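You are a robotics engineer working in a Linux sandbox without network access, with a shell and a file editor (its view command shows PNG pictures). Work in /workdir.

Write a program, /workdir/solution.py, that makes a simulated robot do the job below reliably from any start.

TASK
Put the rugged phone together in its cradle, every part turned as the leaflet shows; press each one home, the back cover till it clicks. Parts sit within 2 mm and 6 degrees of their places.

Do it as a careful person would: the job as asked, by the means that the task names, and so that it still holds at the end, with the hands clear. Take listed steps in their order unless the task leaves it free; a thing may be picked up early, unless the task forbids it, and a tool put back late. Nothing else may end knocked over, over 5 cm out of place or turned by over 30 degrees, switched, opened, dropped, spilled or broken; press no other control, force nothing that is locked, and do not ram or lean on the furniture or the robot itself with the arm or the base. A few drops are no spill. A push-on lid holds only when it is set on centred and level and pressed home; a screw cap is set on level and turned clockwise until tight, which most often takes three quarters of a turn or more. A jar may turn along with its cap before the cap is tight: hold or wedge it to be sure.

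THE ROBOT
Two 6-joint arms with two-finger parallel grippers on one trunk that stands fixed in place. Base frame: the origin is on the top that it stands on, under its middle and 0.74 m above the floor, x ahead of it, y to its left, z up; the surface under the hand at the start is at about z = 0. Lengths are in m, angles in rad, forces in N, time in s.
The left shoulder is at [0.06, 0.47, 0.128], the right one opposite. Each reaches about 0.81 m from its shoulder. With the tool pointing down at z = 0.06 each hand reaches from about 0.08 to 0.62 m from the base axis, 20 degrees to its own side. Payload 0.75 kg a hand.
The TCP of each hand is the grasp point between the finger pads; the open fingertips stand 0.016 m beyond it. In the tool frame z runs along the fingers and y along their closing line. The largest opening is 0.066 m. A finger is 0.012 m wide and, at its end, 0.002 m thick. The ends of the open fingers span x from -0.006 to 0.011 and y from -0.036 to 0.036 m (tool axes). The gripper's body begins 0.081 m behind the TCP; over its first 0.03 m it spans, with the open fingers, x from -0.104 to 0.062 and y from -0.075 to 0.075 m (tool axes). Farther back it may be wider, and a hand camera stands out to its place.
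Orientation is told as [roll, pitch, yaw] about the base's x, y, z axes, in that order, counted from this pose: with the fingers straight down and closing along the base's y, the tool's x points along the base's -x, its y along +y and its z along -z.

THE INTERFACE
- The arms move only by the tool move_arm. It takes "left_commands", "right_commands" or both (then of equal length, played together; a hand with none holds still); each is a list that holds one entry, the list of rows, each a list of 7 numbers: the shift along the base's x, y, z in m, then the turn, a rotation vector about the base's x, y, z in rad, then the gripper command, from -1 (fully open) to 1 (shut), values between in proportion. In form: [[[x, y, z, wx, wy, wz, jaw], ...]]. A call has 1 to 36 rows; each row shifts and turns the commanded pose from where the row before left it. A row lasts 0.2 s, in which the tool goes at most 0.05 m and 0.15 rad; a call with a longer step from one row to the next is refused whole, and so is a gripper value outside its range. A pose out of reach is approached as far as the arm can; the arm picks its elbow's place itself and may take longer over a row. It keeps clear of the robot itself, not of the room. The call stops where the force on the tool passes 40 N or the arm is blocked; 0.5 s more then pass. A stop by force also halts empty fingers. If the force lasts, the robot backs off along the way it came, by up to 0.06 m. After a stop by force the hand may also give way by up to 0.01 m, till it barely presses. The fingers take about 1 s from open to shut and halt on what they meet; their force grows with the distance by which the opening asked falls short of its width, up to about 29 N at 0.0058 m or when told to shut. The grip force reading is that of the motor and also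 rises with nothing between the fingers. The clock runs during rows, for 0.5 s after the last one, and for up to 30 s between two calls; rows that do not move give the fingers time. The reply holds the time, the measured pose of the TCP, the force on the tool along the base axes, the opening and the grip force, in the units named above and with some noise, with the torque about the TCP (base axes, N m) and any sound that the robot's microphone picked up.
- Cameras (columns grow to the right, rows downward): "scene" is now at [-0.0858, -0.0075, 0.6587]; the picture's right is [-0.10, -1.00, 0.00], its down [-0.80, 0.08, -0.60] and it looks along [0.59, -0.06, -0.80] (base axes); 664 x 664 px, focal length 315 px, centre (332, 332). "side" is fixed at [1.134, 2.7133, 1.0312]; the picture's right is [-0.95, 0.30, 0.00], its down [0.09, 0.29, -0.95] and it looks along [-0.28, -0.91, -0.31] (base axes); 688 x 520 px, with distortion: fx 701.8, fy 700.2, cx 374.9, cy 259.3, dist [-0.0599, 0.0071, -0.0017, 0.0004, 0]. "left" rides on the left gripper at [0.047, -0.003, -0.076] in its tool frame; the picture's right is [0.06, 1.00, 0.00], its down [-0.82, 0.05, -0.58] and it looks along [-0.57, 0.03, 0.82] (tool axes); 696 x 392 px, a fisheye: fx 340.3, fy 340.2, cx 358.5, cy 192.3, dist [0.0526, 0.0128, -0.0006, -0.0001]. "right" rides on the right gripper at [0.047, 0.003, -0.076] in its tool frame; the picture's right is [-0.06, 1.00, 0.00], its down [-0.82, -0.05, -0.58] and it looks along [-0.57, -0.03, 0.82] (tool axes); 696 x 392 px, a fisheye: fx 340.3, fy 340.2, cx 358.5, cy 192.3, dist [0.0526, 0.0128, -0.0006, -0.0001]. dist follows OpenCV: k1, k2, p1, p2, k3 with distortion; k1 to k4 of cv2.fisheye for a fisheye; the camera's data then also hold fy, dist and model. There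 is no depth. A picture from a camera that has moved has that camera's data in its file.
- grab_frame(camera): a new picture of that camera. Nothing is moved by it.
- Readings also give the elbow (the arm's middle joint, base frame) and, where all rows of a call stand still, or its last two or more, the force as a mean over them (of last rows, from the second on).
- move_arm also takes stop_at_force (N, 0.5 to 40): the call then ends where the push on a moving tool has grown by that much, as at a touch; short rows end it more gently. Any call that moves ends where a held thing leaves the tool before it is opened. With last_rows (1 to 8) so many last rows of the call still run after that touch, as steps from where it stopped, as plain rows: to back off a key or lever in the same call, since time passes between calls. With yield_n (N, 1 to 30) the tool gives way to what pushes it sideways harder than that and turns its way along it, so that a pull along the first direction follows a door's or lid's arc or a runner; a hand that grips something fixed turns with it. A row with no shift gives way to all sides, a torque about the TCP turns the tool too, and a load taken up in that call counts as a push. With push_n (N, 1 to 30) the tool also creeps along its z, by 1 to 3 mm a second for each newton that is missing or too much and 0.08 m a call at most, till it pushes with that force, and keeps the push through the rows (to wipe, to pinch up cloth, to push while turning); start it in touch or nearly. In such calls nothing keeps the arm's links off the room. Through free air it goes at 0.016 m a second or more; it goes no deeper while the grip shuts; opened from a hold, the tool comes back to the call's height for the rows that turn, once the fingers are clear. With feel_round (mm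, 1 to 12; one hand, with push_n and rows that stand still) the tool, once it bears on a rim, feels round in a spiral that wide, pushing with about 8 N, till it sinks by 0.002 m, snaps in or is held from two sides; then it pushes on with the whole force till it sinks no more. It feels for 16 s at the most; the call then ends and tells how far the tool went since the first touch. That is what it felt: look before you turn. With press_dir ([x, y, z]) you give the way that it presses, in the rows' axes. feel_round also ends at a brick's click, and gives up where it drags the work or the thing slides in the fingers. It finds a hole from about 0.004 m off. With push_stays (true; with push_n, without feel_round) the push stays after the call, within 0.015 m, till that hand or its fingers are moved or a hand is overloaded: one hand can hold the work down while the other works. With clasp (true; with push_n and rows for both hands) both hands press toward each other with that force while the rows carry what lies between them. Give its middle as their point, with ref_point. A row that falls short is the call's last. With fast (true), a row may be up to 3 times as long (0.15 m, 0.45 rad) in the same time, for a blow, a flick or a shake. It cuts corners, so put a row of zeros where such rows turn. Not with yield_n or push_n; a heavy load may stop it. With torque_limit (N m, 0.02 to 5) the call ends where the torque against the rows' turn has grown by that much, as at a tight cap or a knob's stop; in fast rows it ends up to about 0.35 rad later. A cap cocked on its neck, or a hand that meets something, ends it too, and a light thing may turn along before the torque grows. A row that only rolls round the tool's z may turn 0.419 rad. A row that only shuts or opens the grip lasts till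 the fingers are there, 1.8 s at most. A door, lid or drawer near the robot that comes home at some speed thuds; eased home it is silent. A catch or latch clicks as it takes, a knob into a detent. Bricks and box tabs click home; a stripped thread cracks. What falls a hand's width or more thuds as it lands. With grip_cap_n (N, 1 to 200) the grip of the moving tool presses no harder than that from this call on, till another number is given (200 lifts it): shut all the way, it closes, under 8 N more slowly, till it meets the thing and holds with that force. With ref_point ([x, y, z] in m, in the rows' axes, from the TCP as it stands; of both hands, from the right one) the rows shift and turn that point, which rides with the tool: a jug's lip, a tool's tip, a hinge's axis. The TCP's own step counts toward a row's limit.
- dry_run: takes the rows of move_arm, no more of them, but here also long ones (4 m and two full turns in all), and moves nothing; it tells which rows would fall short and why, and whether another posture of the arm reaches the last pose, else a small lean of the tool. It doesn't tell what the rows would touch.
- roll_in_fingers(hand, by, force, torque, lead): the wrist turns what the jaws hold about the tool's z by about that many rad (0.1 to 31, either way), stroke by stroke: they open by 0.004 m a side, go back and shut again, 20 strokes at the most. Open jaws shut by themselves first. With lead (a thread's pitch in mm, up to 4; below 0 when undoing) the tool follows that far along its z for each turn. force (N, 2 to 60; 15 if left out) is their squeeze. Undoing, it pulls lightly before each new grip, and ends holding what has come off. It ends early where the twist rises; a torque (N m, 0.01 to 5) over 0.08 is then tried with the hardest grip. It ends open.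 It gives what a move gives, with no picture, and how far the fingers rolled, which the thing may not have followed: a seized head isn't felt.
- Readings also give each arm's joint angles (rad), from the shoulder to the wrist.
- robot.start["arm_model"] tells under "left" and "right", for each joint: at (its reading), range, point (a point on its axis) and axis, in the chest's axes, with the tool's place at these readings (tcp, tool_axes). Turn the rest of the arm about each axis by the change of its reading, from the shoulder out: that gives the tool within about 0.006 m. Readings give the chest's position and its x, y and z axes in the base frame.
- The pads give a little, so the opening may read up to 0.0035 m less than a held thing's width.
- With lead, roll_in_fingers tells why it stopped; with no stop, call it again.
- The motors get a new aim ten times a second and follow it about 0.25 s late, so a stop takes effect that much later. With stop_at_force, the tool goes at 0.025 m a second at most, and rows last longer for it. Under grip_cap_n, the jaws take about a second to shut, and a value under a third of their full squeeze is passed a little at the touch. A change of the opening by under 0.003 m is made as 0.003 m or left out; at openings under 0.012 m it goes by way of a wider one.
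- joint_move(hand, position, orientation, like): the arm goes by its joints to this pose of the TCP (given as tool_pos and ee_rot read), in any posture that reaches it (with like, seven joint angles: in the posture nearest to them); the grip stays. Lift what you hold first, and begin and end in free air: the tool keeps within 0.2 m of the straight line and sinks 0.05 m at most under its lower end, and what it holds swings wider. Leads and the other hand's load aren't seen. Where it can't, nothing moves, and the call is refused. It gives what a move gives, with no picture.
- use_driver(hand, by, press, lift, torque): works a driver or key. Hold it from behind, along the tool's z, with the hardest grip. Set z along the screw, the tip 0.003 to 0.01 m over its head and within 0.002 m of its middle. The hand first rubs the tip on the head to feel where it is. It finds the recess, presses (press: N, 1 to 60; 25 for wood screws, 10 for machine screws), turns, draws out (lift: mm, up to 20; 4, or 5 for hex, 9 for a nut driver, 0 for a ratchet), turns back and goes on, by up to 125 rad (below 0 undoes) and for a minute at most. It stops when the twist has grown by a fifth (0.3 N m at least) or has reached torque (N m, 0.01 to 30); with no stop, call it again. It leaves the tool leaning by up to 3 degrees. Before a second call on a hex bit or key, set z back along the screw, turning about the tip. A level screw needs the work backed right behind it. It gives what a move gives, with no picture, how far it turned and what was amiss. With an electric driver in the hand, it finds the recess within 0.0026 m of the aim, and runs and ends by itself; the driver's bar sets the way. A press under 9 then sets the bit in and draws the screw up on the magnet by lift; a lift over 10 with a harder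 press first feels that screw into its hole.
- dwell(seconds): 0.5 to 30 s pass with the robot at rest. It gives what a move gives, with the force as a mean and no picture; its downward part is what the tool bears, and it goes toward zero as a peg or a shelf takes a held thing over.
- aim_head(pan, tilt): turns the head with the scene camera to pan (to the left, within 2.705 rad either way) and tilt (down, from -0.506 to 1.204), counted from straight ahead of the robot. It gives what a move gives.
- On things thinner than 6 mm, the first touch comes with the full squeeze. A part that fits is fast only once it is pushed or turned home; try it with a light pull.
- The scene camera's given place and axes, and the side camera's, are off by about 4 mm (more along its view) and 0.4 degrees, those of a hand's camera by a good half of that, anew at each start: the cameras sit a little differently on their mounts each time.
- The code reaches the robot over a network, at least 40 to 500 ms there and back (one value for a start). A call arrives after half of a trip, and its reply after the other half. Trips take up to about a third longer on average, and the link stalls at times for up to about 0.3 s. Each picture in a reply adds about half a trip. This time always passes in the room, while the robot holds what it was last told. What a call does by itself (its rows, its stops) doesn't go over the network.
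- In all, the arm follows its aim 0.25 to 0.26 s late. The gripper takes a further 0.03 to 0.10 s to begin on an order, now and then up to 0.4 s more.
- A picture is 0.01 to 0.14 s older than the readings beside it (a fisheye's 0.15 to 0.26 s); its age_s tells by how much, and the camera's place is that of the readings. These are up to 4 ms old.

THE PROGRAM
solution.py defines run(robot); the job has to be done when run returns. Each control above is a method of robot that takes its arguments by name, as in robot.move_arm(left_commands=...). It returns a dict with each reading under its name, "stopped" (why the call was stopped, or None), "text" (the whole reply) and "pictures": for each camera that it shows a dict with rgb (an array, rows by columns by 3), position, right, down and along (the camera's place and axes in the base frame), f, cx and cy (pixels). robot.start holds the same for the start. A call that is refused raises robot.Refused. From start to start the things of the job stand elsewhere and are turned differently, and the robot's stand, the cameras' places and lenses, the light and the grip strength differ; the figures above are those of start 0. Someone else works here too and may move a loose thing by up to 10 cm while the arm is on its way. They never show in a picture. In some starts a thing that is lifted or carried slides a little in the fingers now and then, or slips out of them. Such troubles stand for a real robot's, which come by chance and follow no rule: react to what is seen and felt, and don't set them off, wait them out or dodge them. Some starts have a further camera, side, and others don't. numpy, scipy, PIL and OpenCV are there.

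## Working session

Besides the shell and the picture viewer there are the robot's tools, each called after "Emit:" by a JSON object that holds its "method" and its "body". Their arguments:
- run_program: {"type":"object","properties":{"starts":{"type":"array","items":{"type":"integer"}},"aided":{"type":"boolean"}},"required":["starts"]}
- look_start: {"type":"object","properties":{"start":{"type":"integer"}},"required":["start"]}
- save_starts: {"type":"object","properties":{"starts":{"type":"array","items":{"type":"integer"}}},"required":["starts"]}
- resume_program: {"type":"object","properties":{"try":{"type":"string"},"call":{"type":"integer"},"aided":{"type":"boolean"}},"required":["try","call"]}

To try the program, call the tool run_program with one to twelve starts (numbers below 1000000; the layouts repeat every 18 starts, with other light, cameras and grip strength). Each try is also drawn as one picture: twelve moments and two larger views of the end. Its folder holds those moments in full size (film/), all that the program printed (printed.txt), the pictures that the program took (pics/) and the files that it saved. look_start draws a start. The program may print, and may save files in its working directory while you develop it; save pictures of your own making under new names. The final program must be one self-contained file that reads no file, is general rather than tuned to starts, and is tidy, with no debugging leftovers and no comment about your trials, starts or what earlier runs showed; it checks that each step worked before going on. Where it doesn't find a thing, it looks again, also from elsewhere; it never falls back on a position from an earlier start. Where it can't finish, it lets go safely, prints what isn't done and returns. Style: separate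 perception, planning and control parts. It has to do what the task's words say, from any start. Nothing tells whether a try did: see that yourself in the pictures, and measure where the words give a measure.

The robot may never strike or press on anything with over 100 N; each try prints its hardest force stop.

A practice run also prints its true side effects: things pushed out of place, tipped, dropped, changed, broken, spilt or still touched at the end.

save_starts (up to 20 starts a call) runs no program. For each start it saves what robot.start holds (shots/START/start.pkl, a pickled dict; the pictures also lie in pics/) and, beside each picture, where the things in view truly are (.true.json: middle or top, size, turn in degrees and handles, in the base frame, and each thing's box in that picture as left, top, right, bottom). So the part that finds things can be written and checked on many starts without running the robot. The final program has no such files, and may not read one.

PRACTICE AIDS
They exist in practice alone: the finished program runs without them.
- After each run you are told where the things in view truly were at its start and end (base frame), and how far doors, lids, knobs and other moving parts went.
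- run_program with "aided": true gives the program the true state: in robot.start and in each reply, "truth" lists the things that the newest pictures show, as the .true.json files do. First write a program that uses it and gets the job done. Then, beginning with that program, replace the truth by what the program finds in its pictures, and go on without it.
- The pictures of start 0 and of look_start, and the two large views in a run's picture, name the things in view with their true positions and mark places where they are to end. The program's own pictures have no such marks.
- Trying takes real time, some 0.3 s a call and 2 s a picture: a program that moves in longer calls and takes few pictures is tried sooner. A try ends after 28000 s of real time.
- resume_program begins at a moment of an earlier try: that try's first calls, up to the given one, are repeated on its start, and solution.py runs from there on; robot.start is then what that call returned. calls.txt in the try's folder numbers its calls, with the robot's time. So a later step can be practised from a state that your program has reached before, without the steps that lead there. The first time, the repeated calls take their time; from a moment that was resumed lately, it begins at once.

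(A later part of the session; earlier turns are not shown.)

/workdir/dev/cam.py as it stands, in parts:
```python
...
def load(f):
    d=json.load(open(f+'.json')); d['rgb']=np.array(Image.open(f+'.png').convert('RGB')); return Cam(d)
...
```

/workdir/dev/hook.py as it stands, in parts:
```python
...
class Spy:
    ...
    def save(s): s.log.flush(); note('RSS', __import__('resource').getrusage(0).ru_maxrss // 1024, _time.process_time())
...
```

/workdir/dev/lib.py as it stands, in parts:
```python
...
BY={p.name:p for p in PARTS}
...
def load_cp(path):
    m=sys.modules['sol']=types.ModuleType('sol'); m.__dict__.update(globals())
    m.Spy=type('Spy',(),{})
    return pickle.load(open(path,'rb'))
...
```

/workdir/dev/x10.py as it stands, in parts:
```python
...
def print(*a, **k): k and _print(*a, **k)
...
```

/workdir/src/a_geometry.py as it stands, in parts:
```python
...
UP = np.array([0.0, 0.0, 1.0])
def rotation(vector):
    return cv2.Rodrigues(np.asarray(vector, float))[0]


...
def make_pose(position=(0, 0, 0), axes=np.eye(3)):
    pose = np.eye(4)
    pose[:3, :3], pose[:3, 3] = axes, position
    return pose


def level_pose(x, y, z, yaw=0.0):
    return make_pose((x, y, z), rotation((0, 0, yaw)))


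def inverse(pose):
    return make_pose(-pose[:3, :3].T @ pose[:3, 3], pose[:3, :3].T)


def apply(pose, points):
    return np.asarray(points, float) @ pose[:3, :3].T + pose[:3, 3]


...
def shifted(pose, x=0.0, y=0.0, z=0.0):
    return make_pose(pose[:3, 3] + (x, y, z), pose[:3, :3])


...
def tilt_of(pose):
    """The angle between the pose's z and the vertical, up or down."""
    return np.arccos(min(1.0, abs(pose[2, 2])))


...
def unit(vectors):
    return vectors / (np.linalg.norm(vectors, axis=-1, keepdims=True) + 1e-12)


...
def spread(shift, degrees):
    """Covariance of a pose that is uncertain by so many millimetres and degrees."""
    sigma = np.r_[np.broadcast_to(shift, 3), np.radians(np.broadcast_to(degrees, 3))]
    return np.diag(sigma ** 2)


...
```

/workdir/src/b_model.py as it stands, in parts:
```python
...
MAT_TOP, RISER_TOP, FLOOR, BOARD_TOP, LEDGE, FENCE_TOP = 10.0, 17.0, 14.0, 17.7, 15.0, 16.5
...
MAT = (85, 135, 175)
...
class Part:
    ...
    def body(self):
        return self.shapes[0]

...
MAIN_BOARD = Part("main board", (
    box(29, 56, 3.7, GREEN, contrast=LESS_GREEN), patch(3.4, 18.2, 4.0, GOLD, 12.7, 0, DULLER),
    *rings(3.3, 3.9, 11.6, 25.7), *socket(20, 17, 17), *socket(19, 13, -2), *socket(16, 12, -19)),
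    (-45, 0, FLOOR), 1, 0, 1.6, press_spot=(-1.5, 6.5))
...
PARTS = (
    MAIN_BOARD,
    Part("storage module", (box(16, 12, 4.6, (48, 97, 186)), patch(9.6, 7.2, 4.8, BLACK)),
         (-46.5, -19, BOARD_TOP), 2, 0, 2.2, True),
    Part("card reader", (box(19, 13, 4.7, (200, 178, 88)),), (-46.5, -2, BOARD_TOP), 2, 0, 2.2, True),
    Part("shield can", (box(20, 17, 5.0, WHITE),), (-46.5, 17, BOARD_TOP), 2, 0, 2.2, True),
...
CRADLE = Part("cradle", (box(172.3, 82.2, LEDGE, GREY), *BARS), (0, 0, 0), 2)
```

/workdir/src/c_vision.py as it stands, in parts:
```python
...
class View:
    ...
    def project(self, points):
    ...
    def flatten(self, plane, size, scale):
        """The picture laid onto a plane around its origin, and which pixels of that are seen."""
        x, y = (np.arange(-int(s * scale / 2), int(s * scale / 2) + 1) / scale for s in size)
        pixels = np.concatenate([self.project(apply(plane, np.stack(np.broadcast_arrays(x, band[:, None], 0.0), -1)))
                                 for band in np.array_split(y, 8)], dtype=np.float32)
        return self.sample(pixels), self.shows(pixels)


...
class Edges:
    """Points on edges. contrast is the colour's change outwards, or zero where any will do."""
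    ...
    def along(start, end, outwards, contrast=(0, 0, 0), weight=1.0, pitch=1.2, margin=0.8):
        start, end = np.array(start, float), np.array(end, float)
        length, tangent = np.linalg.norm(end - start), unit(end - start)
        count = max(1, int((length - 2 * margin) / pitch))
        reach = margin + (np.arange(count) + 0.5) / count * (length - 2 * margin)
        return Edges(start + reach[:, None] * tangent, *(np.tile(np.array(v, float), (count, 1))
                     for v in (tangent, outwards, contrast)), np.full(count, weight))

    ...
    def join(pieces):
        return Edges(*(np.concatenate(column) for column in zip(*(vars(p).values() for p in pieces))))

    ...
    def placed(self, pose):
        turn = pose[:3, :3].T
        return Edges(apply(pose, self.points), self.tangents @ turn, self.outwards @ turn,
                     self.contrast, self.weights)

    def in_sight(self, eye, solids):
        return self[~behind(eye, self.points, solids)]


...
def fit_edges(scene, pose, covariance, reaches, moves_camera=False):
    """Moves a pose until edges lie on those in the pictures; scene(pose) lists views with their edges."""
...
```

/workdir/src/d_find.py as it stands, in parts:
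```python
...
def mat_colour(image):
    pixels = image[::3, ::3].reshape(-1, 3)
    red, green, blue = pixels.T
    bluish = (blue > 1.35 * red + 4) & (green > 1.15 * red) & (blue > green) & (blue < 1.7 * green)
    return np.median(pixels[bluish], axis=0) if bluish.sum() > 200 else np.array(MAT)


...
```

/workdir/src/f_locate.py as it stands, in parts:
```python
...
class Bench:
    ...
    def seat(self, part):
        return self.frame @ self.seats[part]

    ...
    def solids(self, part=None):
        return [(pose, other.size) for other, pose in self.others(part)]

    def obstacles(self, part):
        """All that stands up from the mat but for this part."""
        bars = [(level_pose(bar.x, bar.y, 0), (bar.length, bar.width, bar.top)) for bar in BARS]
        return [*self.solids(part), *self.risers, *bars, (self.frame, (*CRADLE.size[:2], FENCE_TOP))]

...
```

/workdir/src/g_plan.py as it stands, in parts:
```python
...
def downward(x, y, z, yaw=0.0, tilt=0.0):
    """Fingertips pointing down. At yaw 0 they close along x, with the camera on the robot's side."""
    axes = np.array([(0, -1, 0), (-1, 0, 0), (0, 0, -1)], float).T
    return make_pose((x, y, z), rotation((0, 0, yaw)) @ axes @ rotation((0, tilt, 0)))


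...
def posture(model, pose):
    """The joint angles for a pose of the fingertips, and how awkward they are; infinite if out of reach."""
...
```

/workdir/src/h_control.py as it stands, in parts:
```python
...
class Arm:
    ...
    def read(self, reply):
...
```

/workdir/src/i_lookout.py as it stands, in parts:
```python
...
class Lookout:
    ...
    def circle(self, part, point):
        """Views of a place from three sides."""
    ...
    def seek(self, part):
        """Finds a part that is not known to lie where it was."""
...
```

View /tmp/s1.png

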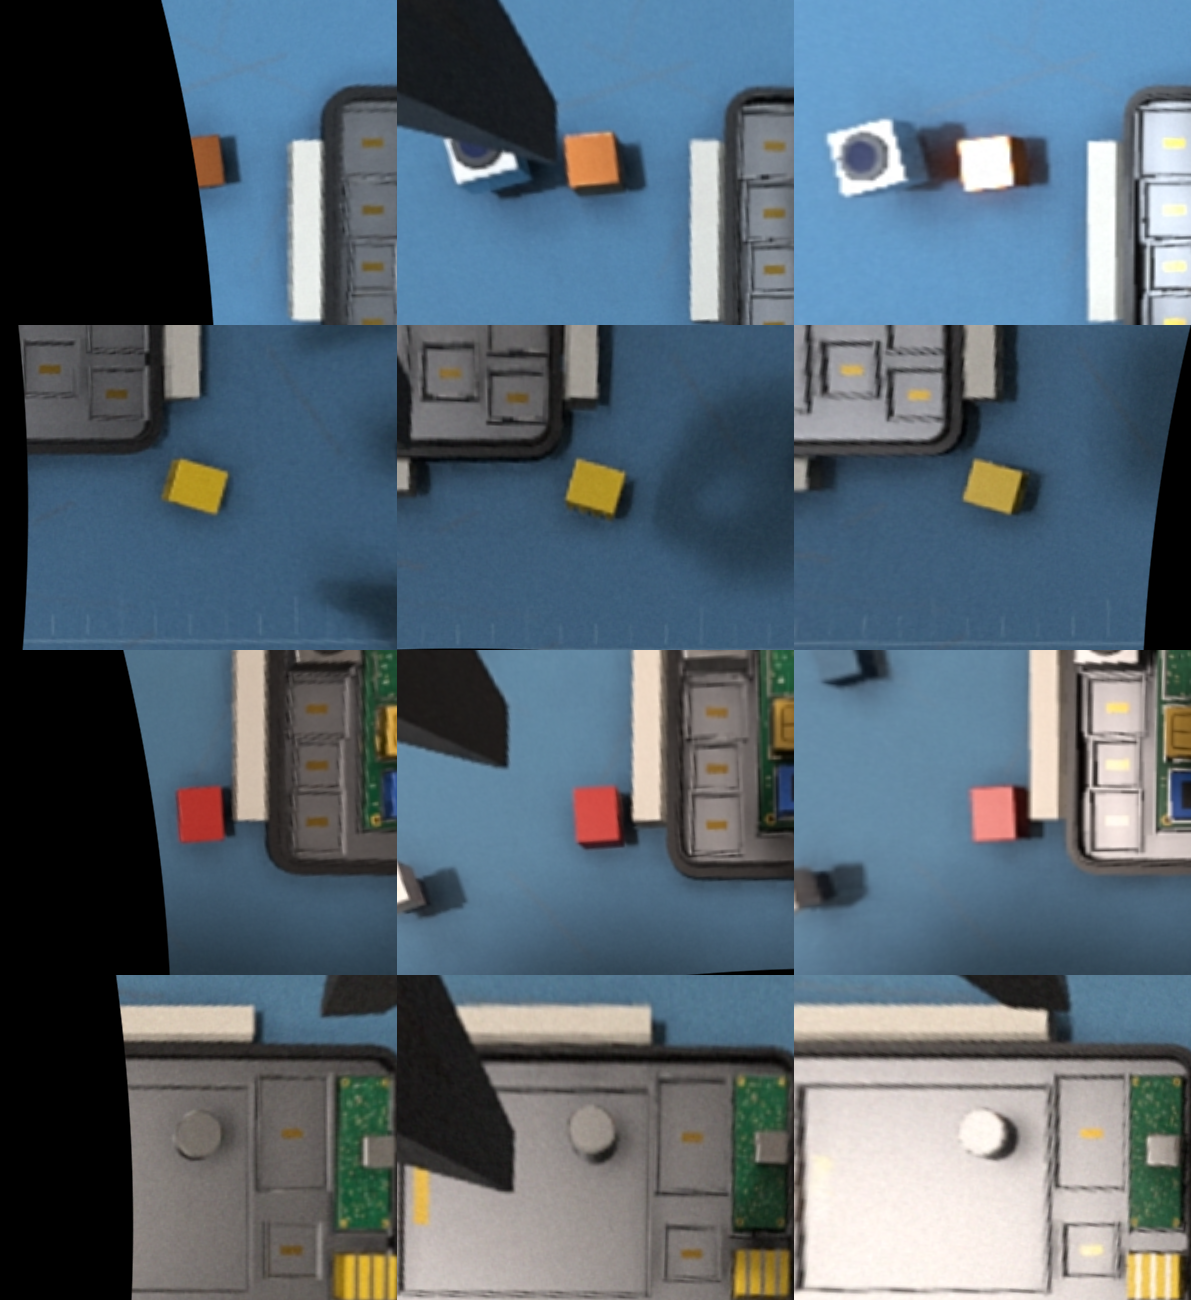

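View /tmp/s2.png

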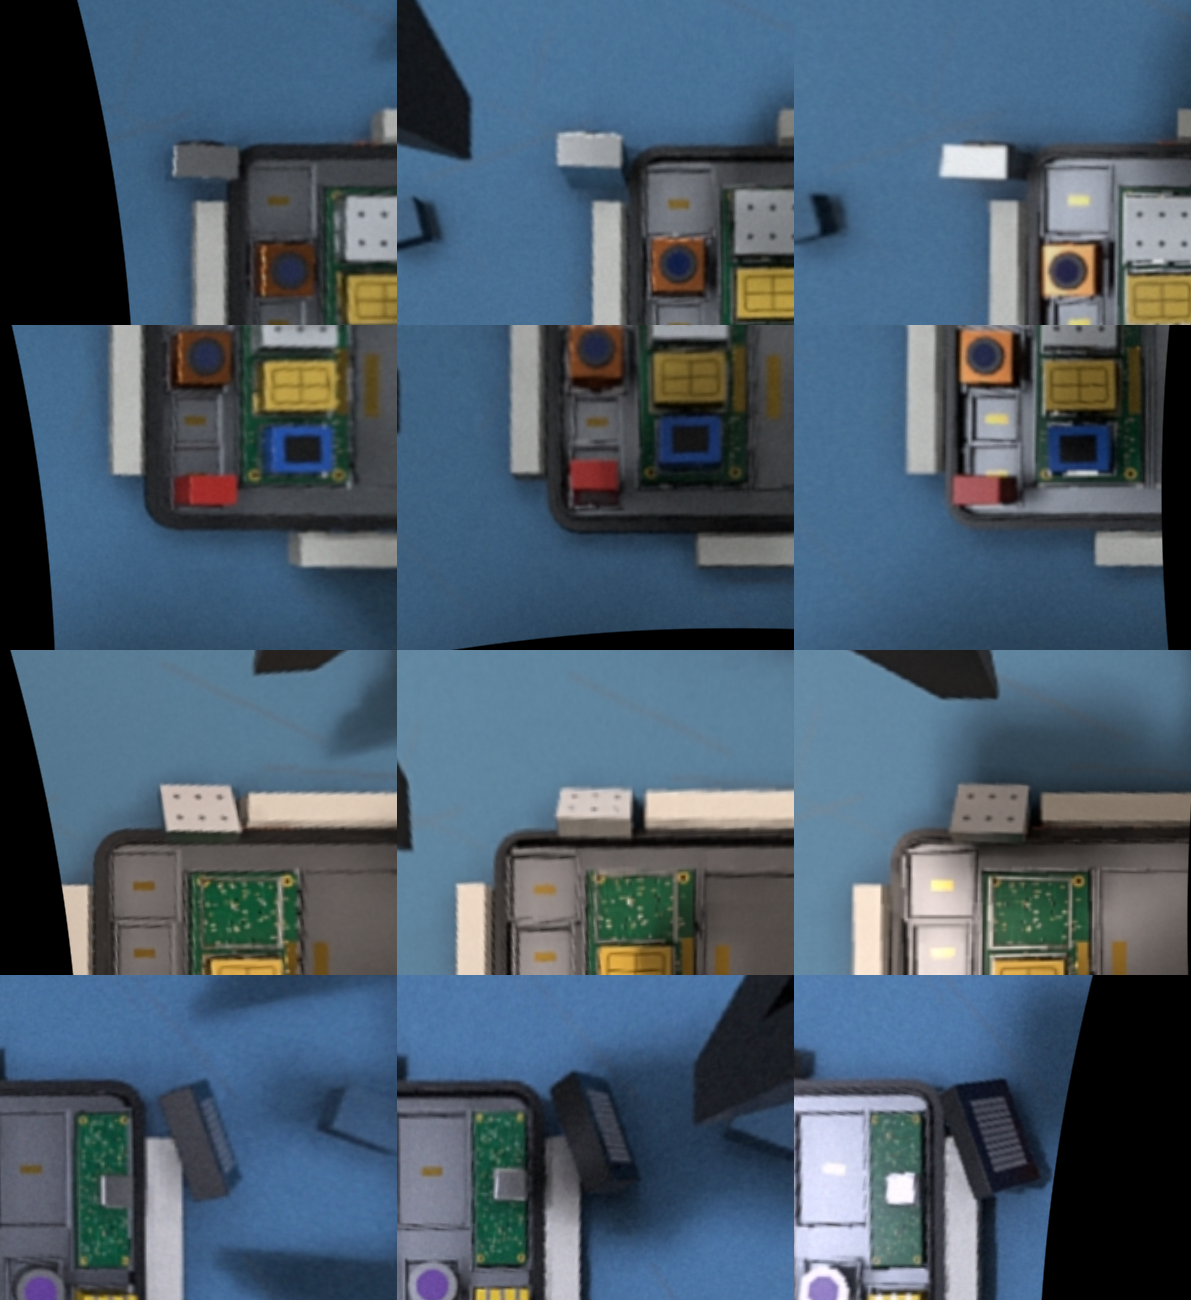

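View /tmp/c.png

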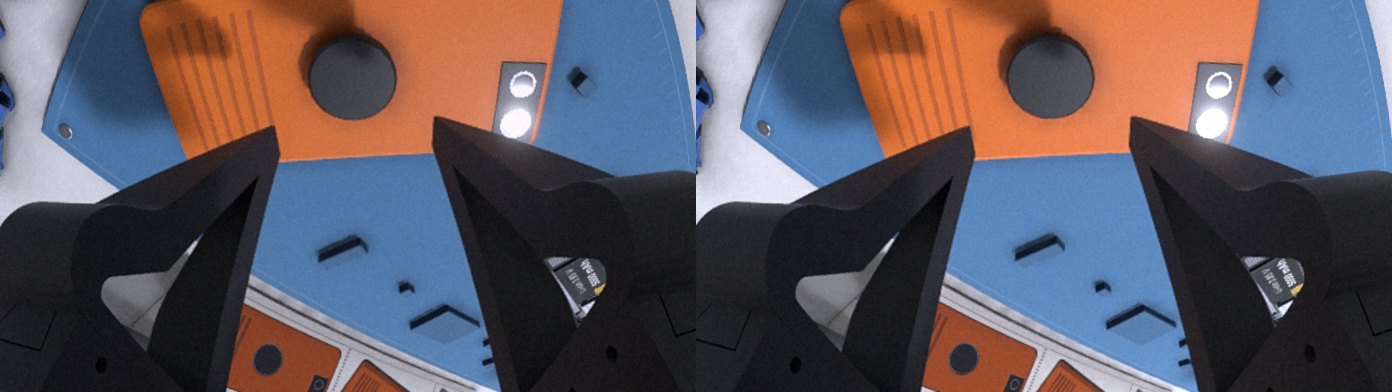

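```bash
cd /workdir
cat > /tmp/mk.py <<'E'
exec(open('dev/lib.py').read())
import re,os
S=[]
for f in sorted(glob.glob('runs/026*/seek*.pkl')+glob.glob('runs/022*/seek*.pkl')):
    vs,name,point,size,pose,tr,others=load_cp(f)
    if tr is None or len(vs)<2: continue
    d=abs(tr[0][:2,3]-point[:2]).max()
    n=int(re.findall(r'seek(\d+)',f)[0])
    if d<size/2-5: S.append((f,name,size,round(d),tr[0][:3,3],tr[2])); 
seen=set();out=[]
for s in S:
    k=(s[0].split('/')[1],s[1],s[2],s[5])
    if k in seen: continue
    seen.add(k); out.append(s[0]); print(*s)
json.dump(out,open('dev/seeks.json','w')); print(len(out))
E
python3 /tmp/mk.py | awk '{print $1,$2,$3,$4,$5,$NF}' | sed 's/runs.//' | column -c 200 | tail -70; python3 - <<'E'
exec(open('/workdir/dev/lib.py').read())
job=load_cp(sorted(glob.glob('/workdir/runs/026_start22/cp*.pkl'))[0])[0]
print(job.arms[0].chain.limits)
for a in job.arms:
  for yaw in (0,np.pi/2,np.pi,-np.pi/2,np.pi/4,-np.pi/4):
    print(a.name,'yaw',round(yaw,2))
    for y in (70,0,-65):
        print('  ',y,[ '%s/%s'%tuple('%.0f'%posture(a.model,downward(a.side*x,y,35,yaw,np.radians(t)))[1] for t in (32,-42)) for x in (-60,0,60,120,180,240)])
  break
E
```

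```text
[[-3.05  3.05]
 [-1.82  1.22]
 [ 0.03  3.11]
 [-3.05  3.05]
 [-1.83  2.2 ]
 [-3.05  3.05]]
left yaw 0
   70 ['inf/1', 'inf/1', '11/1', '0/1', '0/1', '0/1']
   0 ['inf/1', '11/1', '0/1', '0/1', '0/1', '0/1']
   -65 ['22/1', '0/1', '0/1', '0/1', '0/1', '0/1']
left yaw 1.57
   70 ['1/inf', '1/inf', '1/inf', '1/7', '1/2', '0/2']
   0 ['1/inf', '1/inf', '1/inf', '1/2', '1/2', '0/2']
   -65 ['2/inf', '1/inf', '1/9', '1/2', '1/2', '1/2']
left yaw 3.14
   70 ['3/inf', '1/inf', '1/21', '1/3', '1/2', '1/2']
   0 ['1/inf', '1/19', '0/2', '0/2', '0/2', '0/2']
   -65 ['0/30', '0/2', '0/1', '0/2', '0/2', '0/2']
left yaw -1.57
   70 ['inf/0', 'inf/1', '26/1', '1/1', '0/1', '0/1']
   0 ['inf/0', 'inf/1', '7/1', '0/1', '0/1', '0/1']
   -65 ['inf/0', 'inf/1', '1/1', '0/1', '0/1', '0/1']
left yaw 0.79
   70 ['13/inf', '0/26', '0/1', '0/1', '0/1', '0/1']
   0 ['1/inf', '0/14', '0/1', '0/1', '0/1', '0/1']
   -65 ['1/inf', '1/9', '0/1', '0/2', '0/2', '0/2']
left yaw -0.79
   70 ['inf/0', 'inf/0', 'inf/0', '7/1', '0/0', '0/1']
   0 ['inf/0', 'inf/1', '10/1', '0/1', '0/1', '0/0']
   -65 ['inf/1', '27/1', '1/1', '0/1', '0/1', '0/1']bash: column: command not found
```

```bash
cd /workdir && python3 /tmp/mk.py | tail -1; cat > dev/stray.py <<'E'
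def body_corners(part):
    """The corners of a part's outline, anticlockwise about its middle."""
    if part.body.round:
        angles = np.arange(12) * np.pi / 6
        return np.c_[np.cos(angles), np.sin(angles), 0 * angles] * part.body.length / 2
    return np.array([(1, 1, 0), (-1, 1, 0), (-1, -1, 0), (1, -1, 0)]) * part.size / 2


def body_edges(part, eye, pitch=1.2):
    """The edges of a part's body that show from an eye on any side of it."""
    corners, top, pieces = body_corners(part), UP * part.body.top, []
    ends = np.roll(corners, -1, 0)
    normals = unit(np.cross(ends - corners, UP))
    shown = ((eye - corners) * normals).sum(1) > 0
    for k, (start, end) in enumerate(zip(corners, ends)):
        for level, cap_shown in ((top, eye[2] > top[2]), (0 * top, eye[2] < 0)):
            if shown[k] or cap_shown:
                pieces.append(Edges.along(start + level, end + level, normals[k], pitch=pitch))
        if shown[k] != shown[k - 1] or shown[k] and not part.body.round:
            pieces.append(Edges.along(start, start + top, normals[k], pitch=pitch, weight=0.5))
    return Edges.join(pieces)


def edge_field(views, grid, cell):
    """For each point, the quadratic form that tells how well the views show an edge of some direction there."""
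    field, seen = 0.0, 0.0
    for view in views:
        logs = np.log(cv2.GaussianBlur(view.image, (0, 0), 0.8) + 12)
        dx, dy = (cv2.Sobel(logs, cv2.CV_32F, 1 - k, k, scale=0.125) for k in (0, 1))
        run = np.dstack([(dy * dy - dx * dx).sum(2), -2 * (dx * dy).sum(2)])
        run /= (dx * dx + dy * dy).sum(2, keepdims=True) + 0.05 ** 2
        pixels = view.project(grid)
        slopes = np.stack([view.project(grid + step) - pixels for step in np.eye(3)], -1)
        scale = np.sqrt((slopes ** 2).sum((-1, -2), keepdims=True) / 2)
        u, v = np.moveaxis(slopes / scale, -2, 0)[..., None]
        run = cv2.GaussianBlur(run, (0, 0), 0.35 * cell * np.median(scale))
        shows = view.shows(pixels)
        a, b = np.moveaxis(view.sample(pixels, run) * shows[..., None], -1, 0)[..., None, None]
        field += a * (u * u.swapaxes(-1, -2) - v * v.swapaxes(-1, -2)) + b * (u * v.swapaxes(-1, -2) + v * u.swapaxes(-1, -2))
        seen += shows
    return np.float32(field / np.maximum(seen, 2)[..., None, None])


def attitudes(part):
    """The turns in which a part can come to rest: flat on a face, or leaning on a level edge."""
    span = np.linalg.norm(part.size[:2])
    rolls = np.radians(np.arange(-75, 91, 15) if span < 50 else np.arange(-16, 17, 8))
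    axes = np.eye(3)[:2 if part.symmetry in (1, 2) else 1]
    return [rotation((0, 0, yaw)) @ rotation(axis * roll) for yaw in np.radians(np.arange(0, 180, 7.5))
            for axis in axes for roll in rolls]


def box_guesses(views, part, centre, size, obstacles, count=25):
    span = np.linalg.norm(part.size[:2])
    cell = max(1.3, span / 18)
    margin = int(np.hypot(span, part.body.top) / 2 / cell) + 2
    shape = np.array([size / cell, size / cell, 16 / cell], int) + 1
    origin = np.r_[centre[:2] - size / 2, MAT_TOP + part.body.top / 2]
    grid = origin + cell * (np.moveaxis(np.indices(shape + 2 * margin), 0, -1) - margin)
    field = edge_field(views, grid, cell)
    middles = grid[margin:-margin, margin:-margin, margin:-margin]
    corners, half = body_corners(part), UP * part.body.top / 2
    lines = [(start + level, end - start) for start, end in zip(corners, np.roll(corners, -1, 0)) for level in (half, -half)]
    lines += [(start - half, 2 * half) for start in corners if not part.body.round]
    best, turns, turns_all = np.zeros(shape), np.zeros(shape, int), attitudes(part)
    flat = field.reshape(-1, 9)
    for n, turn in enumerate(turns_all):
        score, cache, total = np.zeros(shape, np.float32), {}, 0
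        for start, way in lines:
            d = unit(way); key = tuple(np.round(np.outer(d, d).ravel(), 3) + 0.0)
            if key not in cache:
                cache[key] = (flat @ np.float32(np.outer(turn @ d, turn @ d)).ravel()).reshape(field.shape[:3])
            steps = max(1, int(np.linalg.norm(way) / cell / 2))
            for k in range(steps):
                i = np.round(turn @ (start + way * (k + 0.5) / steps) / cell).astype(int) + margin
                score += cache[key][i[0]:i[0] + shape[0], i[1]:i[1] + shape[1], i[2]:i[2] + shape[2]]
                total += 1
        score /= total
        low = max(abs((np.r_[corners + half, corners - half] @ turn.T)[:, 2]))
        score[..., middles[0, 0, :, 2] - low < MAT_TOP - cell] = 0
        better = score > best
        best[better], turns[better] = score[better], n
    for pose, s in obstacles:
        local = apply(inverse(pose), middles)
        best[np.all(abs(local[..., :2]) < np.array(s[:2]) / 2, -1) & (local[..., 2] < s[2] + 1)] = 0
    out = []
    for _ in range(count):
        i = np.unravel_index(best.argmax(), shape)
        turn = turns_all[turns[i]]
        out.append((best[i], make_pose(middles[i] - turn @ half, turn)))
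        best[np.linalg.norm(middles - middles[i], axis=-1) < 2.5 * cell] = 0
    return out


def fit_body(views, part, pose, solids=()):
    def scene(pose):
        return [(view, body_edges(part, apply(inverse(pose), view.position)).placed(pose).in_sight(view.position, solids)) for view in views]
    return fit_edges(scene, pose, spread(1.5, 6), (5, 3, 2))
E
cat > /tmp/t1.py <<'E'
exec(open('dev/lib.py').read()); exec(open('dev/stray.py').read())
import re
def sample(f):
    vs,name,point,size,pose,tr,others=load_cp(f); run=f.rsplit('/',1)[0]; n=int(re.findall(r'seek(\d+)',f)[0])
    cp=max((int(re.findall(r'cp(\d+)',c)[0]),c) for c in glob.glob(run+'/cp*.pkl') if int(re.findall(r'cp(\d+)',c)[0])<=n)[1]
    b=load_cp(cp)[0].bench
    for d in ('places','seats','seated'): setattr(b,d,{BY[p.name]:v for p,v in getattr(b,d).items()})
    for v in vs: v.image=v.image.astype(np.float32)
    return vs,BY[name],point,size,tr,b
if __name__=='__main__':
  for f in json.load(open('dev/seeks.json')):
    vs,part,point,size,tr,b=sample(f)
    if size<100 or tr[2]<int(sys.argv[1]): continue
    t=time.time(); G=box_guesses(vs,part,point,size,b.obstacles(part)); t1=time.time()-t
    R=[]
    for k,(s,p) in enumerate(G):
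        fit=fit_body(vs,part,p); c=apply(fit.pose,UP*part.body.top/2)
        R.append((fit.agreement,k,s,np.linalg.norm(c[:2]-tr[0][:2,3]),np.degrees(tilt_of(fit.pose)),fit.seen))
    good=[r for r in R if r[3]<2.5]; bad=[r for r in R if r[3]>=2.5]
    print(f[5:],part.name,tr[2],'%.0fs %.0fs'%(t1,time.time()-t),'first',min([r[1] for r in good],default=None),'GOOD',np.array(max(good)) if good else None,'BAD',np.array(max(bad)),flush=True)
E
OMP_NUM_THREADS=1 timeout 560 python3 /tmp/t1.py 25
```

```text
116
022_start14/seek0228.pkl storage module 42 5s 6s first 5 GOOD [  0.62   5.     0.35   1.54  22.13 176.  ] BAD [  0.72   0.     0.48  55.25  29.54 129.  ]
022_start14/seek0720.pkl main camera 90 3s 4s first None GOOD None BAD [  0.77   8.     0.35  73.87  18.84 147.  ]
026_start22/seek0587.pkl wide camera 180 3s 4s first 1 GOOD [  0.88   1.     0.39   0.52   4.57 135.5 ] BAD [  0.78   5.     0.32  56.34  13.6  202.5 ]
026_start22/seek0658.pkl main camera 54 3s 4s first 20 GOOD [  0.73  22.     0.24   0.44  52.95 224.  ] BAD [  0.59  17.     0.24  47.32  66.28 158.5 ]
026_start22/seek1504.pkl loudspeaker 46 3s 3s first 7 GOOD [  0.44   7.     0.29   1.17   2.76 346.5 ] BAD [  0.72   0.     0.44  45.99   5.28 315.5 ]
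026_start23/seek0620.pkl main camera 90 3s 4s first None GOOD None BAD [  0.73   2.     0.4   66.21  16.66 140.5 ]
026_start23/seek0829.pkl earpiece 90 6s 6s first 15 GOOD [  0.87  15.     0.31   0.58  89.37 151.  ] BAD [  0.66   1.     0.43  33.71   9.94 179.  ]
026_start23/seek1163.pkl earphone socket 180 5s 6s first 0 GOOD [  0.82   0.     0.51   0.03   5.45 180.  ] BAD [  0.72   3.     0.39  34.2    1.6  168.  ]
026_start23/seek1659.pkl loudspeaker 28 3s 3s first 1 GOOD [  0.61   1.     0.35   0.48  15.38 346.5 ] BAD [  0.64   0.     0.45  49.96   2.22 315.5 ]
026_start24/seek0532.pkl shield can 32 5s 5s first 4 GOOD [  0.57   4.     0.41   0.75   5.42 236.  ] BAD [  0.8    0.     0.53  50.     5.12 239.  ]
026_start24/seek0795.pkl wide camera 180 4s 4s first 0 GOOD [  0.93   1.     0.38   0.15   3.67 202.5 ] BAD [  0.73  19.     0.22  90.18  14.3  122.5 ]
026_start24/seek0979.pkl earpiece 180 6s 6s first 0 GOOD [  0.87   0.     0.51   0.86   4.03 169.  ] BAD [  0.79  11.     0.36  36.09   8.86 179.  ]
026_start24/seek1222.pkl earphone socket 41 6s 6s first 2 GOOD [  0.51   2.     0.37   1.12   9.13 170.  ] BAD [  0.8    1.     0.39  46.68   2.97 180.  ]
026_start24/seek1451.pkl coin motor 180 4s 5s first 11 GOOD [ 0.78 11.    0.39  1.01  1.91 68.  ] BAD [ 0.74 23.    0.38 28.2  69.48 49.  ]
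026_start25/seek0657.pkl wide camera 180 4s 4s first 0 GOOD [  0.91   9.     0.26   0.09   2.13 202.5 ] BAD [  0.72  13.     0.25 100.44  29.05 135.  ]
```

```bash
cd /workdir && python3 - <<'E'
exec(open('/tmp/t1.py').read().split("if __name__")[0])
rows=[]
for f,name in (('runs/026_start25/seek0442.pkl',0),('runs/026_start23/seek0373.pkl',0),('runs/026_start22/seek0344.pkl',0),('runs/026_start23/seek0448.pkl',0)):
    vs,name,point,size,pose,tr,others=load_cp(f)
    rows.append(np.hstack([v.flatten(pose@make_pose(UP*BY[name].body.top),(26,20),14)[0][::-1] for v in vs]))
Image.fromarray(np.vstack(rows).astype(np.uint8)).save('/tmp/s.png'); print(rows[0].shape)
E
```

```text
(281, 1095, 3)
```

View /tmp/s.png

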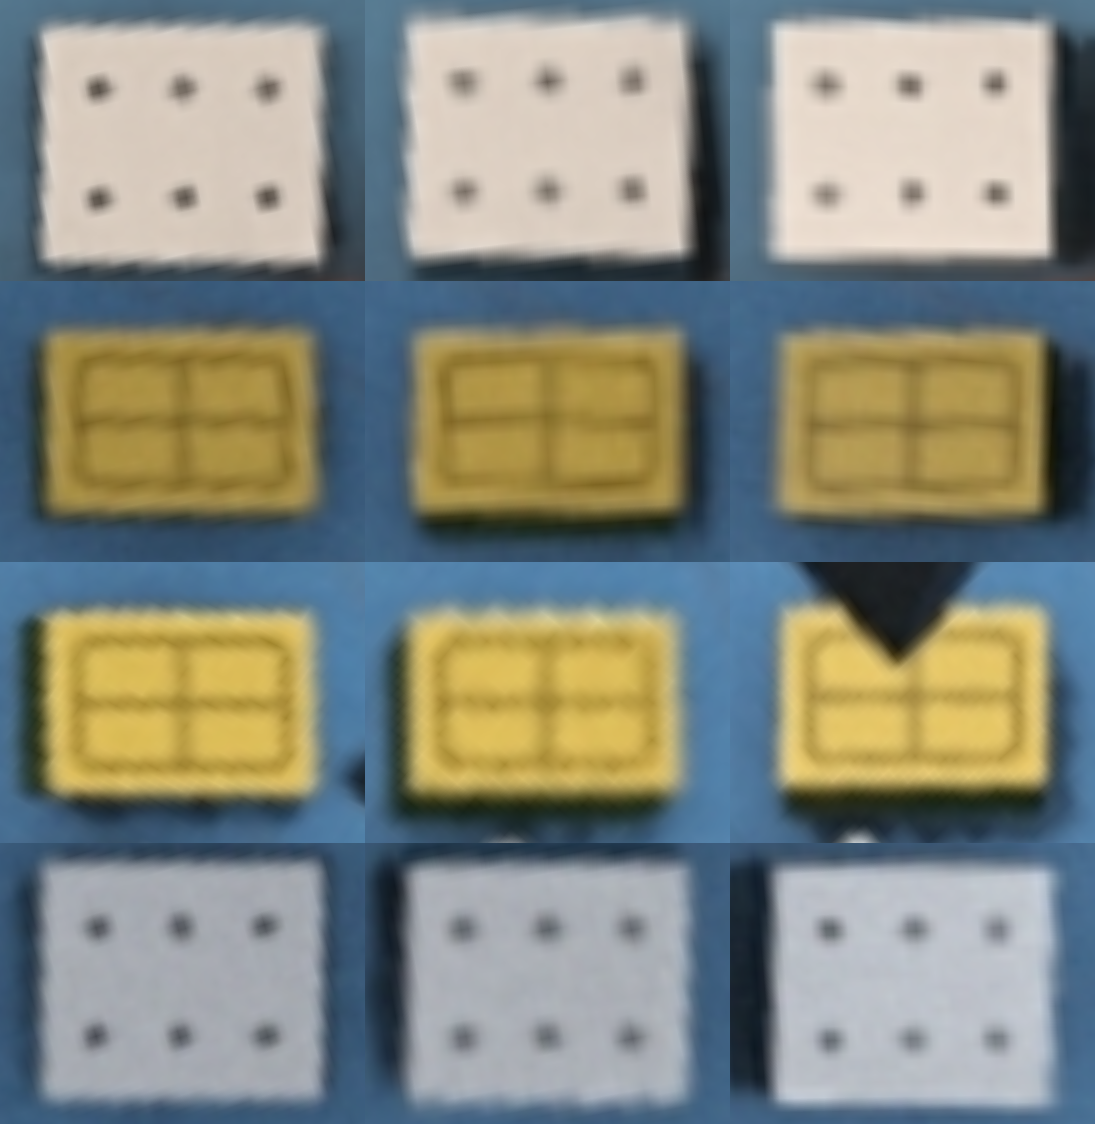

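```bash
cd /workdir && cat > dev/stray.py <<'E'
def ring(part):
    """The corners of a part's outline at its foot, anticlockwise, each with the one that follows it."""
    angles = np.arange(12) * np.pi / 6
    corners = np.c_[np.cos(angles), np.sin(angles)] if part.body.round else [(1, 1), (-1, 1), (-1, -1), (1, -1)]
    corners = np.c_[corners * part.size[:2] / 2, np.zeros(len(corners))]
    return list(zip(corners, np.roll(corners, -1, 0)))


def body_edges(part, eye):
    """The edges of a part's body that show from an eye on any side of it."""
    top, pieces, pitch = UP * part.body.top, [], max(1.2, part.body.length / 60)
    shown = [(eye - start) @ np.cross(end - start, UP) > 0 for start, end in ring(part)]
    for k, (start, end) in enumerate(ring(part)):
        for level, cap_shown in ((top, eye[2] > top[2]), (0 * top, eye[2] < 0)):
            if shown[k] or cap_shown:
                pieces.append(Edges.along(start + level, end + level, start + end, pitch=pitch))
        if shown[k] != shown[k - 1] or shown[k] and not part.body.round:
            pieces.append(Edges.along(start, start + top, start, weight=0.5))
    return Edges.join(pieces)


def novelty(view, bench, part):
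    """For each pixel, how little an edge there is accounted for by the things that are known."""
    weight = np.ones(view.image.shape[:2], np.float32)
    pixels = lambda points: view.project(points).round().astype(np.int32)
    fences = [(bench.seat(p) if p in bench.seats else level_pose(*p.seat), (*(p.size[:2] + 2), 2.0)) for p in PARTS[:-1] if p.seat[2] == FLOOR or MAIN_BOARD in bench.seated]
    rim = [(shifted(bench.frame, z=MAT_TOP), (*CRADLE.size[:2], 5)), (shifted(bench.frame, z=FLOOR), (163.5, 73.5, 3))]
    for k, (pose, size) in enumerate([*bench.obstacles(part)[:-1], *fences, *rim]):
        corners = np.array([(1, 1), (-1, 1), (-1, -1), (1, -1)]) * size[:2] / 2
        loop = np.linspace(corners, np.roll(corners, -1, 0), 8, axis=1).reshape(-1, 2)
        levels = [apply(pose, np.c_[loop, np.full(len(loop), z)]) for z in (max(0, MAT_TOP - pose[2, 3]), size[2])]
        if (apply(inverse(view.pose), levels[1])[:, 2] < 20).any(): continue
        cv2.polylines(weight, [pixels(level) for level in levels], True, KNOWN, 4)
        if k < len(bench.solids(part)):
            cv2.fillPoly(weight, [pixels(levels[1])], KNOWN)
    return weight

KNOWN = 0.35
def edge_runs(image):
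    logs = np.log(cv2.GaussianBlur(image, (0, 0), 0.8) + 12)
    dx, dy = (cv2.Sobel(logs, cv2.CV_32F, 1 - k, k, scale=0.125) for k in (0, 1))
    run = np.dstack([(dy * dy - dx * dx).sum(2), -2 * (dx * dy).sum(2)])
    return run / ((dx * dx + dy * dy).sum(2, keepdims=True) + 0.05 ** 2)


def hue(colours):
    logs = np.log(np.asarray(colours, np.float32) + 12)
    return logs - logs.mean(-1, keepdims=True)


def hue_likeness(view, part):
    seen = hue(cv2.GaussianBlur(view.image, (0, 0), 1.0)) - hue(mat_colour(view.image)) + hue(MAT)
    likeness = []
    for colour in {shape.colour for shape in part.shapes}:
        own = hue(colour); n = np.linalg.norm(own)
        gain = np.clip(seen @ own / (n * n + 1e-6), 0.6, 2.0)
        likeness.append(np.exp(-((seen - gain[..., None] * own) ** 2).sum(-1) / (0.15 + 0.3 * n) ** 2))
    return np.max(likeness, 0).astype(np.float32)


def edge_field(views, grid, cell, part):
    """For each point, the quadratic form that tells how well the views show an edge of some direction there."""
    field, seen, tint = 0.0, 0.0, 0.0
    for view in views:
        pixels = view.project(grid)
        slopes = np.stack([view.project(grid + step) - pixels for step in np.eye(3)], -1)
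        scale = np.sqrt((slopes ** 2).sum((-1, -2), keepdims=True) / 2)
        u, v = np.moveaxis(slopes / scale, -2, 0)[..., None]
        run = cv2.GaussianBlur(edge_runs(view.image) * view.novelty[..., None], (0, 0), BLUR * cell * np.median(scale))
        shows = view.shows(pixels)
        a, b = np.moveaxis(view.sample(pixels, run) * shows[..., None], -1, 0)[..., None, None]
        field += a * (u * u.swapaxes(-1, -2) - v * v.swapaxes(-1, -2)) + b * (u * v.swapaxes(-1, -2) + v * u.swapaxes(-1, -2))
        seen += shows
        tint += view.sample(pixels, cv2.GaussianBlur(hue_likeness(view, part), (0, 0), cell * np.median(scale))) * shows
    return np.float32(field / np.maximum(seen, 2)[..., None, None]), tint / np.maximum(seen, 2)

BLUR = 0.35; TINT = 0.15
def attitudes(part):
    """The turns in which a part can come to rest: flat on a face, or leaning on a level edge."""
    span = np.linalg.norm(part.size[:2])
    rolls = np.radians(np.arange(-75, 91, 15) if span < 50 else np.arange(-16, 17, 8))
    axes = np.eye(3)[:2 if part.symmetry in (1, 2) else 1]
    return [rotation((0, 0, yaw)) @ rotation(axis * roll) for yaw in np.radians(np.arange(0, 180, 7.5))
            for axis in axes for roll in rolls]


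def box_guesses(views, part, centre, size, obstacles, count=40):
    span = np.linalg.norm(part.size[:2])
    cell = max(1.2, span / 24)
    margin = int(np.hypot(span, part.body.top) / 2 / cell) + 2
    shape = np.array([size / cell, size / cell, 16 / cell], int) + 1
    origin = np.r_[centre[:2] - size / 2, MAT_TOP + part.body.top / 2]
    grid = origin + cell * (np.moveaxis(np.indices(shape + 2 * margin), 0, -1) - margin)
    field, tint = edge_field(views, grid, cell, part)
    middles = grid[margin:-margin, margin:-margin, margin:-margin]
    base = np.float32(TINT * tint[margin:-margin, margin:-margin, margin:-margin])
    ground = np.where(np.all(abs(middles[..., :2]) < CRADLE.size[:2] / 2 - 5, -1), FLOOR, MAT_TOP)
    for pose, s in obstacles:
        local = apply(inverse(pose), middles)
        base[np.all(abs(local[..., :2]) < np.array(s[:2]) / 2, -1) & (local[..., 2] < s[2] - 0.7)] = -1
    half = UP * part.body.top / 2
    lines = [(start + level, end - start) for start, end in ring(part) for level in (half, -half)]
    lines += [(start - half, 2 * half) for start, _ in ring(part) if not part.body.round]
    flat, out = field.reshape(-1, 9), []
    for turn in attitudes(part):
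        score, cache, total = np.zeros(shape, np.float32), {}, 0
        for start, way in lines:
            d = unit(way); key = tuple(np.round(np.outer(d, d).ravel(), 3) + 0.0)
            if key not in cache:
                cache[key] = (flat @ np.float32(np.outer(turn @ d, turn @ d)).ravel()).reshape(field.shape[:3])
            steps = max(1, int(np.linalg.norm(way) / cell / 2))
            for k in range(steps):
                i = np.round(turn @ (start + way * (k + 0.5) / steps) / cell).astype(int) + margin
                score += cache[key][i[0]:i[0] + shape[0], i[1]:i[1] + shape[1], i[2]:i[2] + shape[2]]
                total += 1
        low = max(abs(turn[2] @ start) for start, _ in lines)
        score = np.where(middles[..., 2] - low < ground - cell, -1, score / total + base)
        i = np.unravel_index(score.argmax(), shape)
        out.append((score[i], make_pose(middles[i] - turn @ half, turn)))
    return sorted(out, key=likeness_of, reverse=True)[:count]


def fit_body(views, part, pose, solids=()):
    def scene(pose):
        return [(view, body_edges(part, apply(inverse(pose), view.position)).placed(pose).in_sight(view.position, solids)) for view in views]
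    return fit_edges(scene, pose, spread(1.5, 6), (5, 3, 2))
E
cat > /tmp/t2.py <<'E'
exec(open('/tmp/t1.py').read().split("if __name__")[0])
for a in sys.argv[2:]: exec(a)
for f in json.load(open('dev/seeks.json')):
    vs,part,point,size,tr,b=sample(f)
    if size<100 or tr[2]<int(sys.argv[1]): continue
    for v in vs: v.novelty=novelty(v,b,part)
    t=time.time(); G=box_guesses(vs,part,point,size,b.obstacles(part)); t1=time.time()-t
    R=[]; tt=min(tr[2],180-tr[2])
    for k,(s,p) in enumerate(G):
        fit=fit_body(vs,part,p); c=apply(fit.pose,UP*part.body.top/2)
        R.append((fit.agreement,k,s,np.linalg.norm(c[:2]-tr[0][:2,3]),np.degrees(tilt_of(fit.pose)),fit.seen))
    ok=lambda r:r[3]<2.5 and abs(r[4]-tt)<9
    good=[r for r in R if ok(r)]; bad=[r for r in R if not ok(r)]
    print(f[5:26],part.name,tr[2],'%.0fs'%(t1),'first',min([r[1] for r in good],default=None),'GOOD',np.array(max(good)) if good else None,'BAD',np.array(max(bad)) if bad else None,flush=True)
E
OMP_NUM_THREADS=1 timeout 560 python3 /tmp/t2.py 25
```

```text
022_start14/seek0228. storage module 42 7s first None GOOD None BAD [  0.62   1.     0.47   1.32  20.33 180.  ]
022_start14/seek0720. main camera 90 5s first 0 GOOD [  0.9    8.     0.32   1.2   88.84 238.5 ] BAD [  0.64  25.     0.29  50.75  25.65 224.  ]
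026_start22/seek0587. wide camera 180 4s first 0 GOOD [  0.92  20.     0.42   0.35   4.01 139.5 ] BAD [  0.77   2.     0.53   1.5   15.81 139.  ]
026_start22/seek0658. main camera 54 5s first 0 GOOD [  0.77   4.     0.33   0.44  56.36 238.5 ] BAD [  0.59  28.     0.3    4.06  79.76 238.5 ]
026_start22/seek1504. loudspeaker 46 6s first 8 GOOD [  0.84   8.     0.38   0.25  46.64 346.5 ] BAD [  0.61   7.     0.38   1.6   13.76 346.5 ]
026_start23/seek0620. main camera 90 5s first 0 GOOD [  0.71   2.     0.37   0.53  88.87 238.5 ] BAD [  0.63  32.     0.29   1.58  77.96 238.5 ]
026_start23/seek0829. earpiece 90 7s first 2 GOOD [  0.88   2.     0.34   0.58  89.34 151.  ] BAD [  0.81  38.     0.29  69.03  67.96 132.  ]
026_start23/seek1163. earphone socket 180 6s first 0 GOOD [  0.85   5.     0.6    0.09   6.52 180.  ] BAD [  0.62  39.     0.47   0.57  45.45 180.  ]
026_start23/seek1659. loudspeaker 28 6s first 1 GOOD [  0.81   6.     0.44   0.53  31.46 346.5 ] BAD [  0.61   0.     0.53   0.45  15.52 346.5 ]
026_start24/seek0532. shield can 32 10s first 3 GOOD [  0.87  10.     0.41   0.41  31.88 252.  ] BAD [  0.66  22.     0.36   1.    50.32 239.  ]
026_start24/seek0795. wide camera 180 4s first 0 GOOD [  0.94  23.     0.42   0.13   3.53 202.5 ] BAD [  0.65  13.     0.5    0.58  13.61 177.5 ]
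026_start24/seek0979. earpiece 180 8s first 0 GOOD [  0.9   36.     0.42   0.92   3.42 179.  ] BAD [  0.62  31.     0.44   1.04  53.52 169.  ]
026_start24/seek1222. earphone socket 41 7s first 15 GOOD [  0.49  30.     0.42   0.57  44.69 170.  ] BAD [  0.59  39.     0.41   0.63  14.65 170.  ]
026_start24/seek1451. coin motor 180 5s first 0 GOOD [ 0.81 36.    0.5   0.85  2.28 69.  ] BAD [ 0.71 30.    0.5   0.35 10.67 68.  ]
026_start25/seek0657. wide camera 180 4s first 0 GOOD [  0.92   5.     0.52   0.11   1.85 202.5 ] BAD [  0.73  16.     0.46   0.4   10.91 190.  ]
```

```bash
cd /workdir && cat > /tmp/t3.py <<'E'
exec(open('/tmp/t1.py').read().split("if __name__")[0])
rows=[]
for f in sys.argv[1:]:
    vs,part,point,size,tr,b=sample(f)
    for v in vs: v.novelty=novelty(v,b,part)
    G=box_guesses(vs,part,point,size,b.obstacles(part)); fit=max((fit_body(vs,part,p) for s,p in G),key=lambda f:f.agreement)
    old=load_cp(f)[4]
    print(fit.pose,old,tr, fit_body(vs,part,old).agreement)
    for pose in (fit.pose,old):
      r=[]
      for v in vs:
        p=v.project(body_edges(part,apply(inverse(pose),v.position)).placed(pose).points); c=v.project(tr[0][:3,3]+UP*5); k=5
        im=cv2.warpAffine(v.image.astype(np.uint8),np.array([[k,0,150-k*c[0]],[0,k,150-k*c[1]]]),(300,300),flags=cv2.INTER_CUBIC)
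        for q in 150+k*(p-c): cv2.circle(im,tuple(np.round(q).astype(int).tolist()),1,(0,255,0),-1)
        r.append(im)
      rows.append(np.hstack(r))
Image.fromarray(np.vstack(rows)).save('/tmp/s.png')
E
python3 /tmp/t3.py runs/022_start14/seek0228.pkl runs/026_start24/seek1222.pkl
```

```text
[[   0.28   -0.93   -0.25 -173.12]
 [   0.91    0.34   -0.24   99.39]
 [   0.31   -0.16    0.94   16.14]
 [   0.      0.      0.      1.  ]] [[   0.26   -0.7    -0.66 -173.47]
 [   0.9     0.42   -0.09   99.71]
 [   0.34   -0.58    0.74   15.9 ]
 [   0.      0.      0.      1.  ]] (array([[   0.28,   -0.96,    0.  , -175.  ],
       [   0.96,    0.28,    0.  ,   99.  ],
       [   0.  ,    0.  ,    1.  ,   10.  ],
       [   0.  ,    0.  ,    0.  ,    1.  ]]), 'tilt', 42) 0.91005291005291
[[  0.93  -0.34   0.13  98.  ]
 [  0.31   0.93   0.22 -31.45]
 [ -0.2   -0.16   0.97  12.42]
 [  0.     0.     0.     1.  ]] [[  0.96  -0.22   0.18  98.46]
 [  0.28   0.74  -0.61 -28.14]
 [  0.     0.64   0.77  13.4 ]
 [  0.     0.     0.     1.  ]] (array([[  0.96,  -0.29,   0.  ,  99.  ],
       [  0.29,   0.96,   0.  , -31.  ],
       [  0.  ,   0.  ,   1.  ,  10.  ],
       [  0.  ,   0.  ,   0.  ,   1.  ]]), 'tilt', 41) 0.7666666666666667
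```

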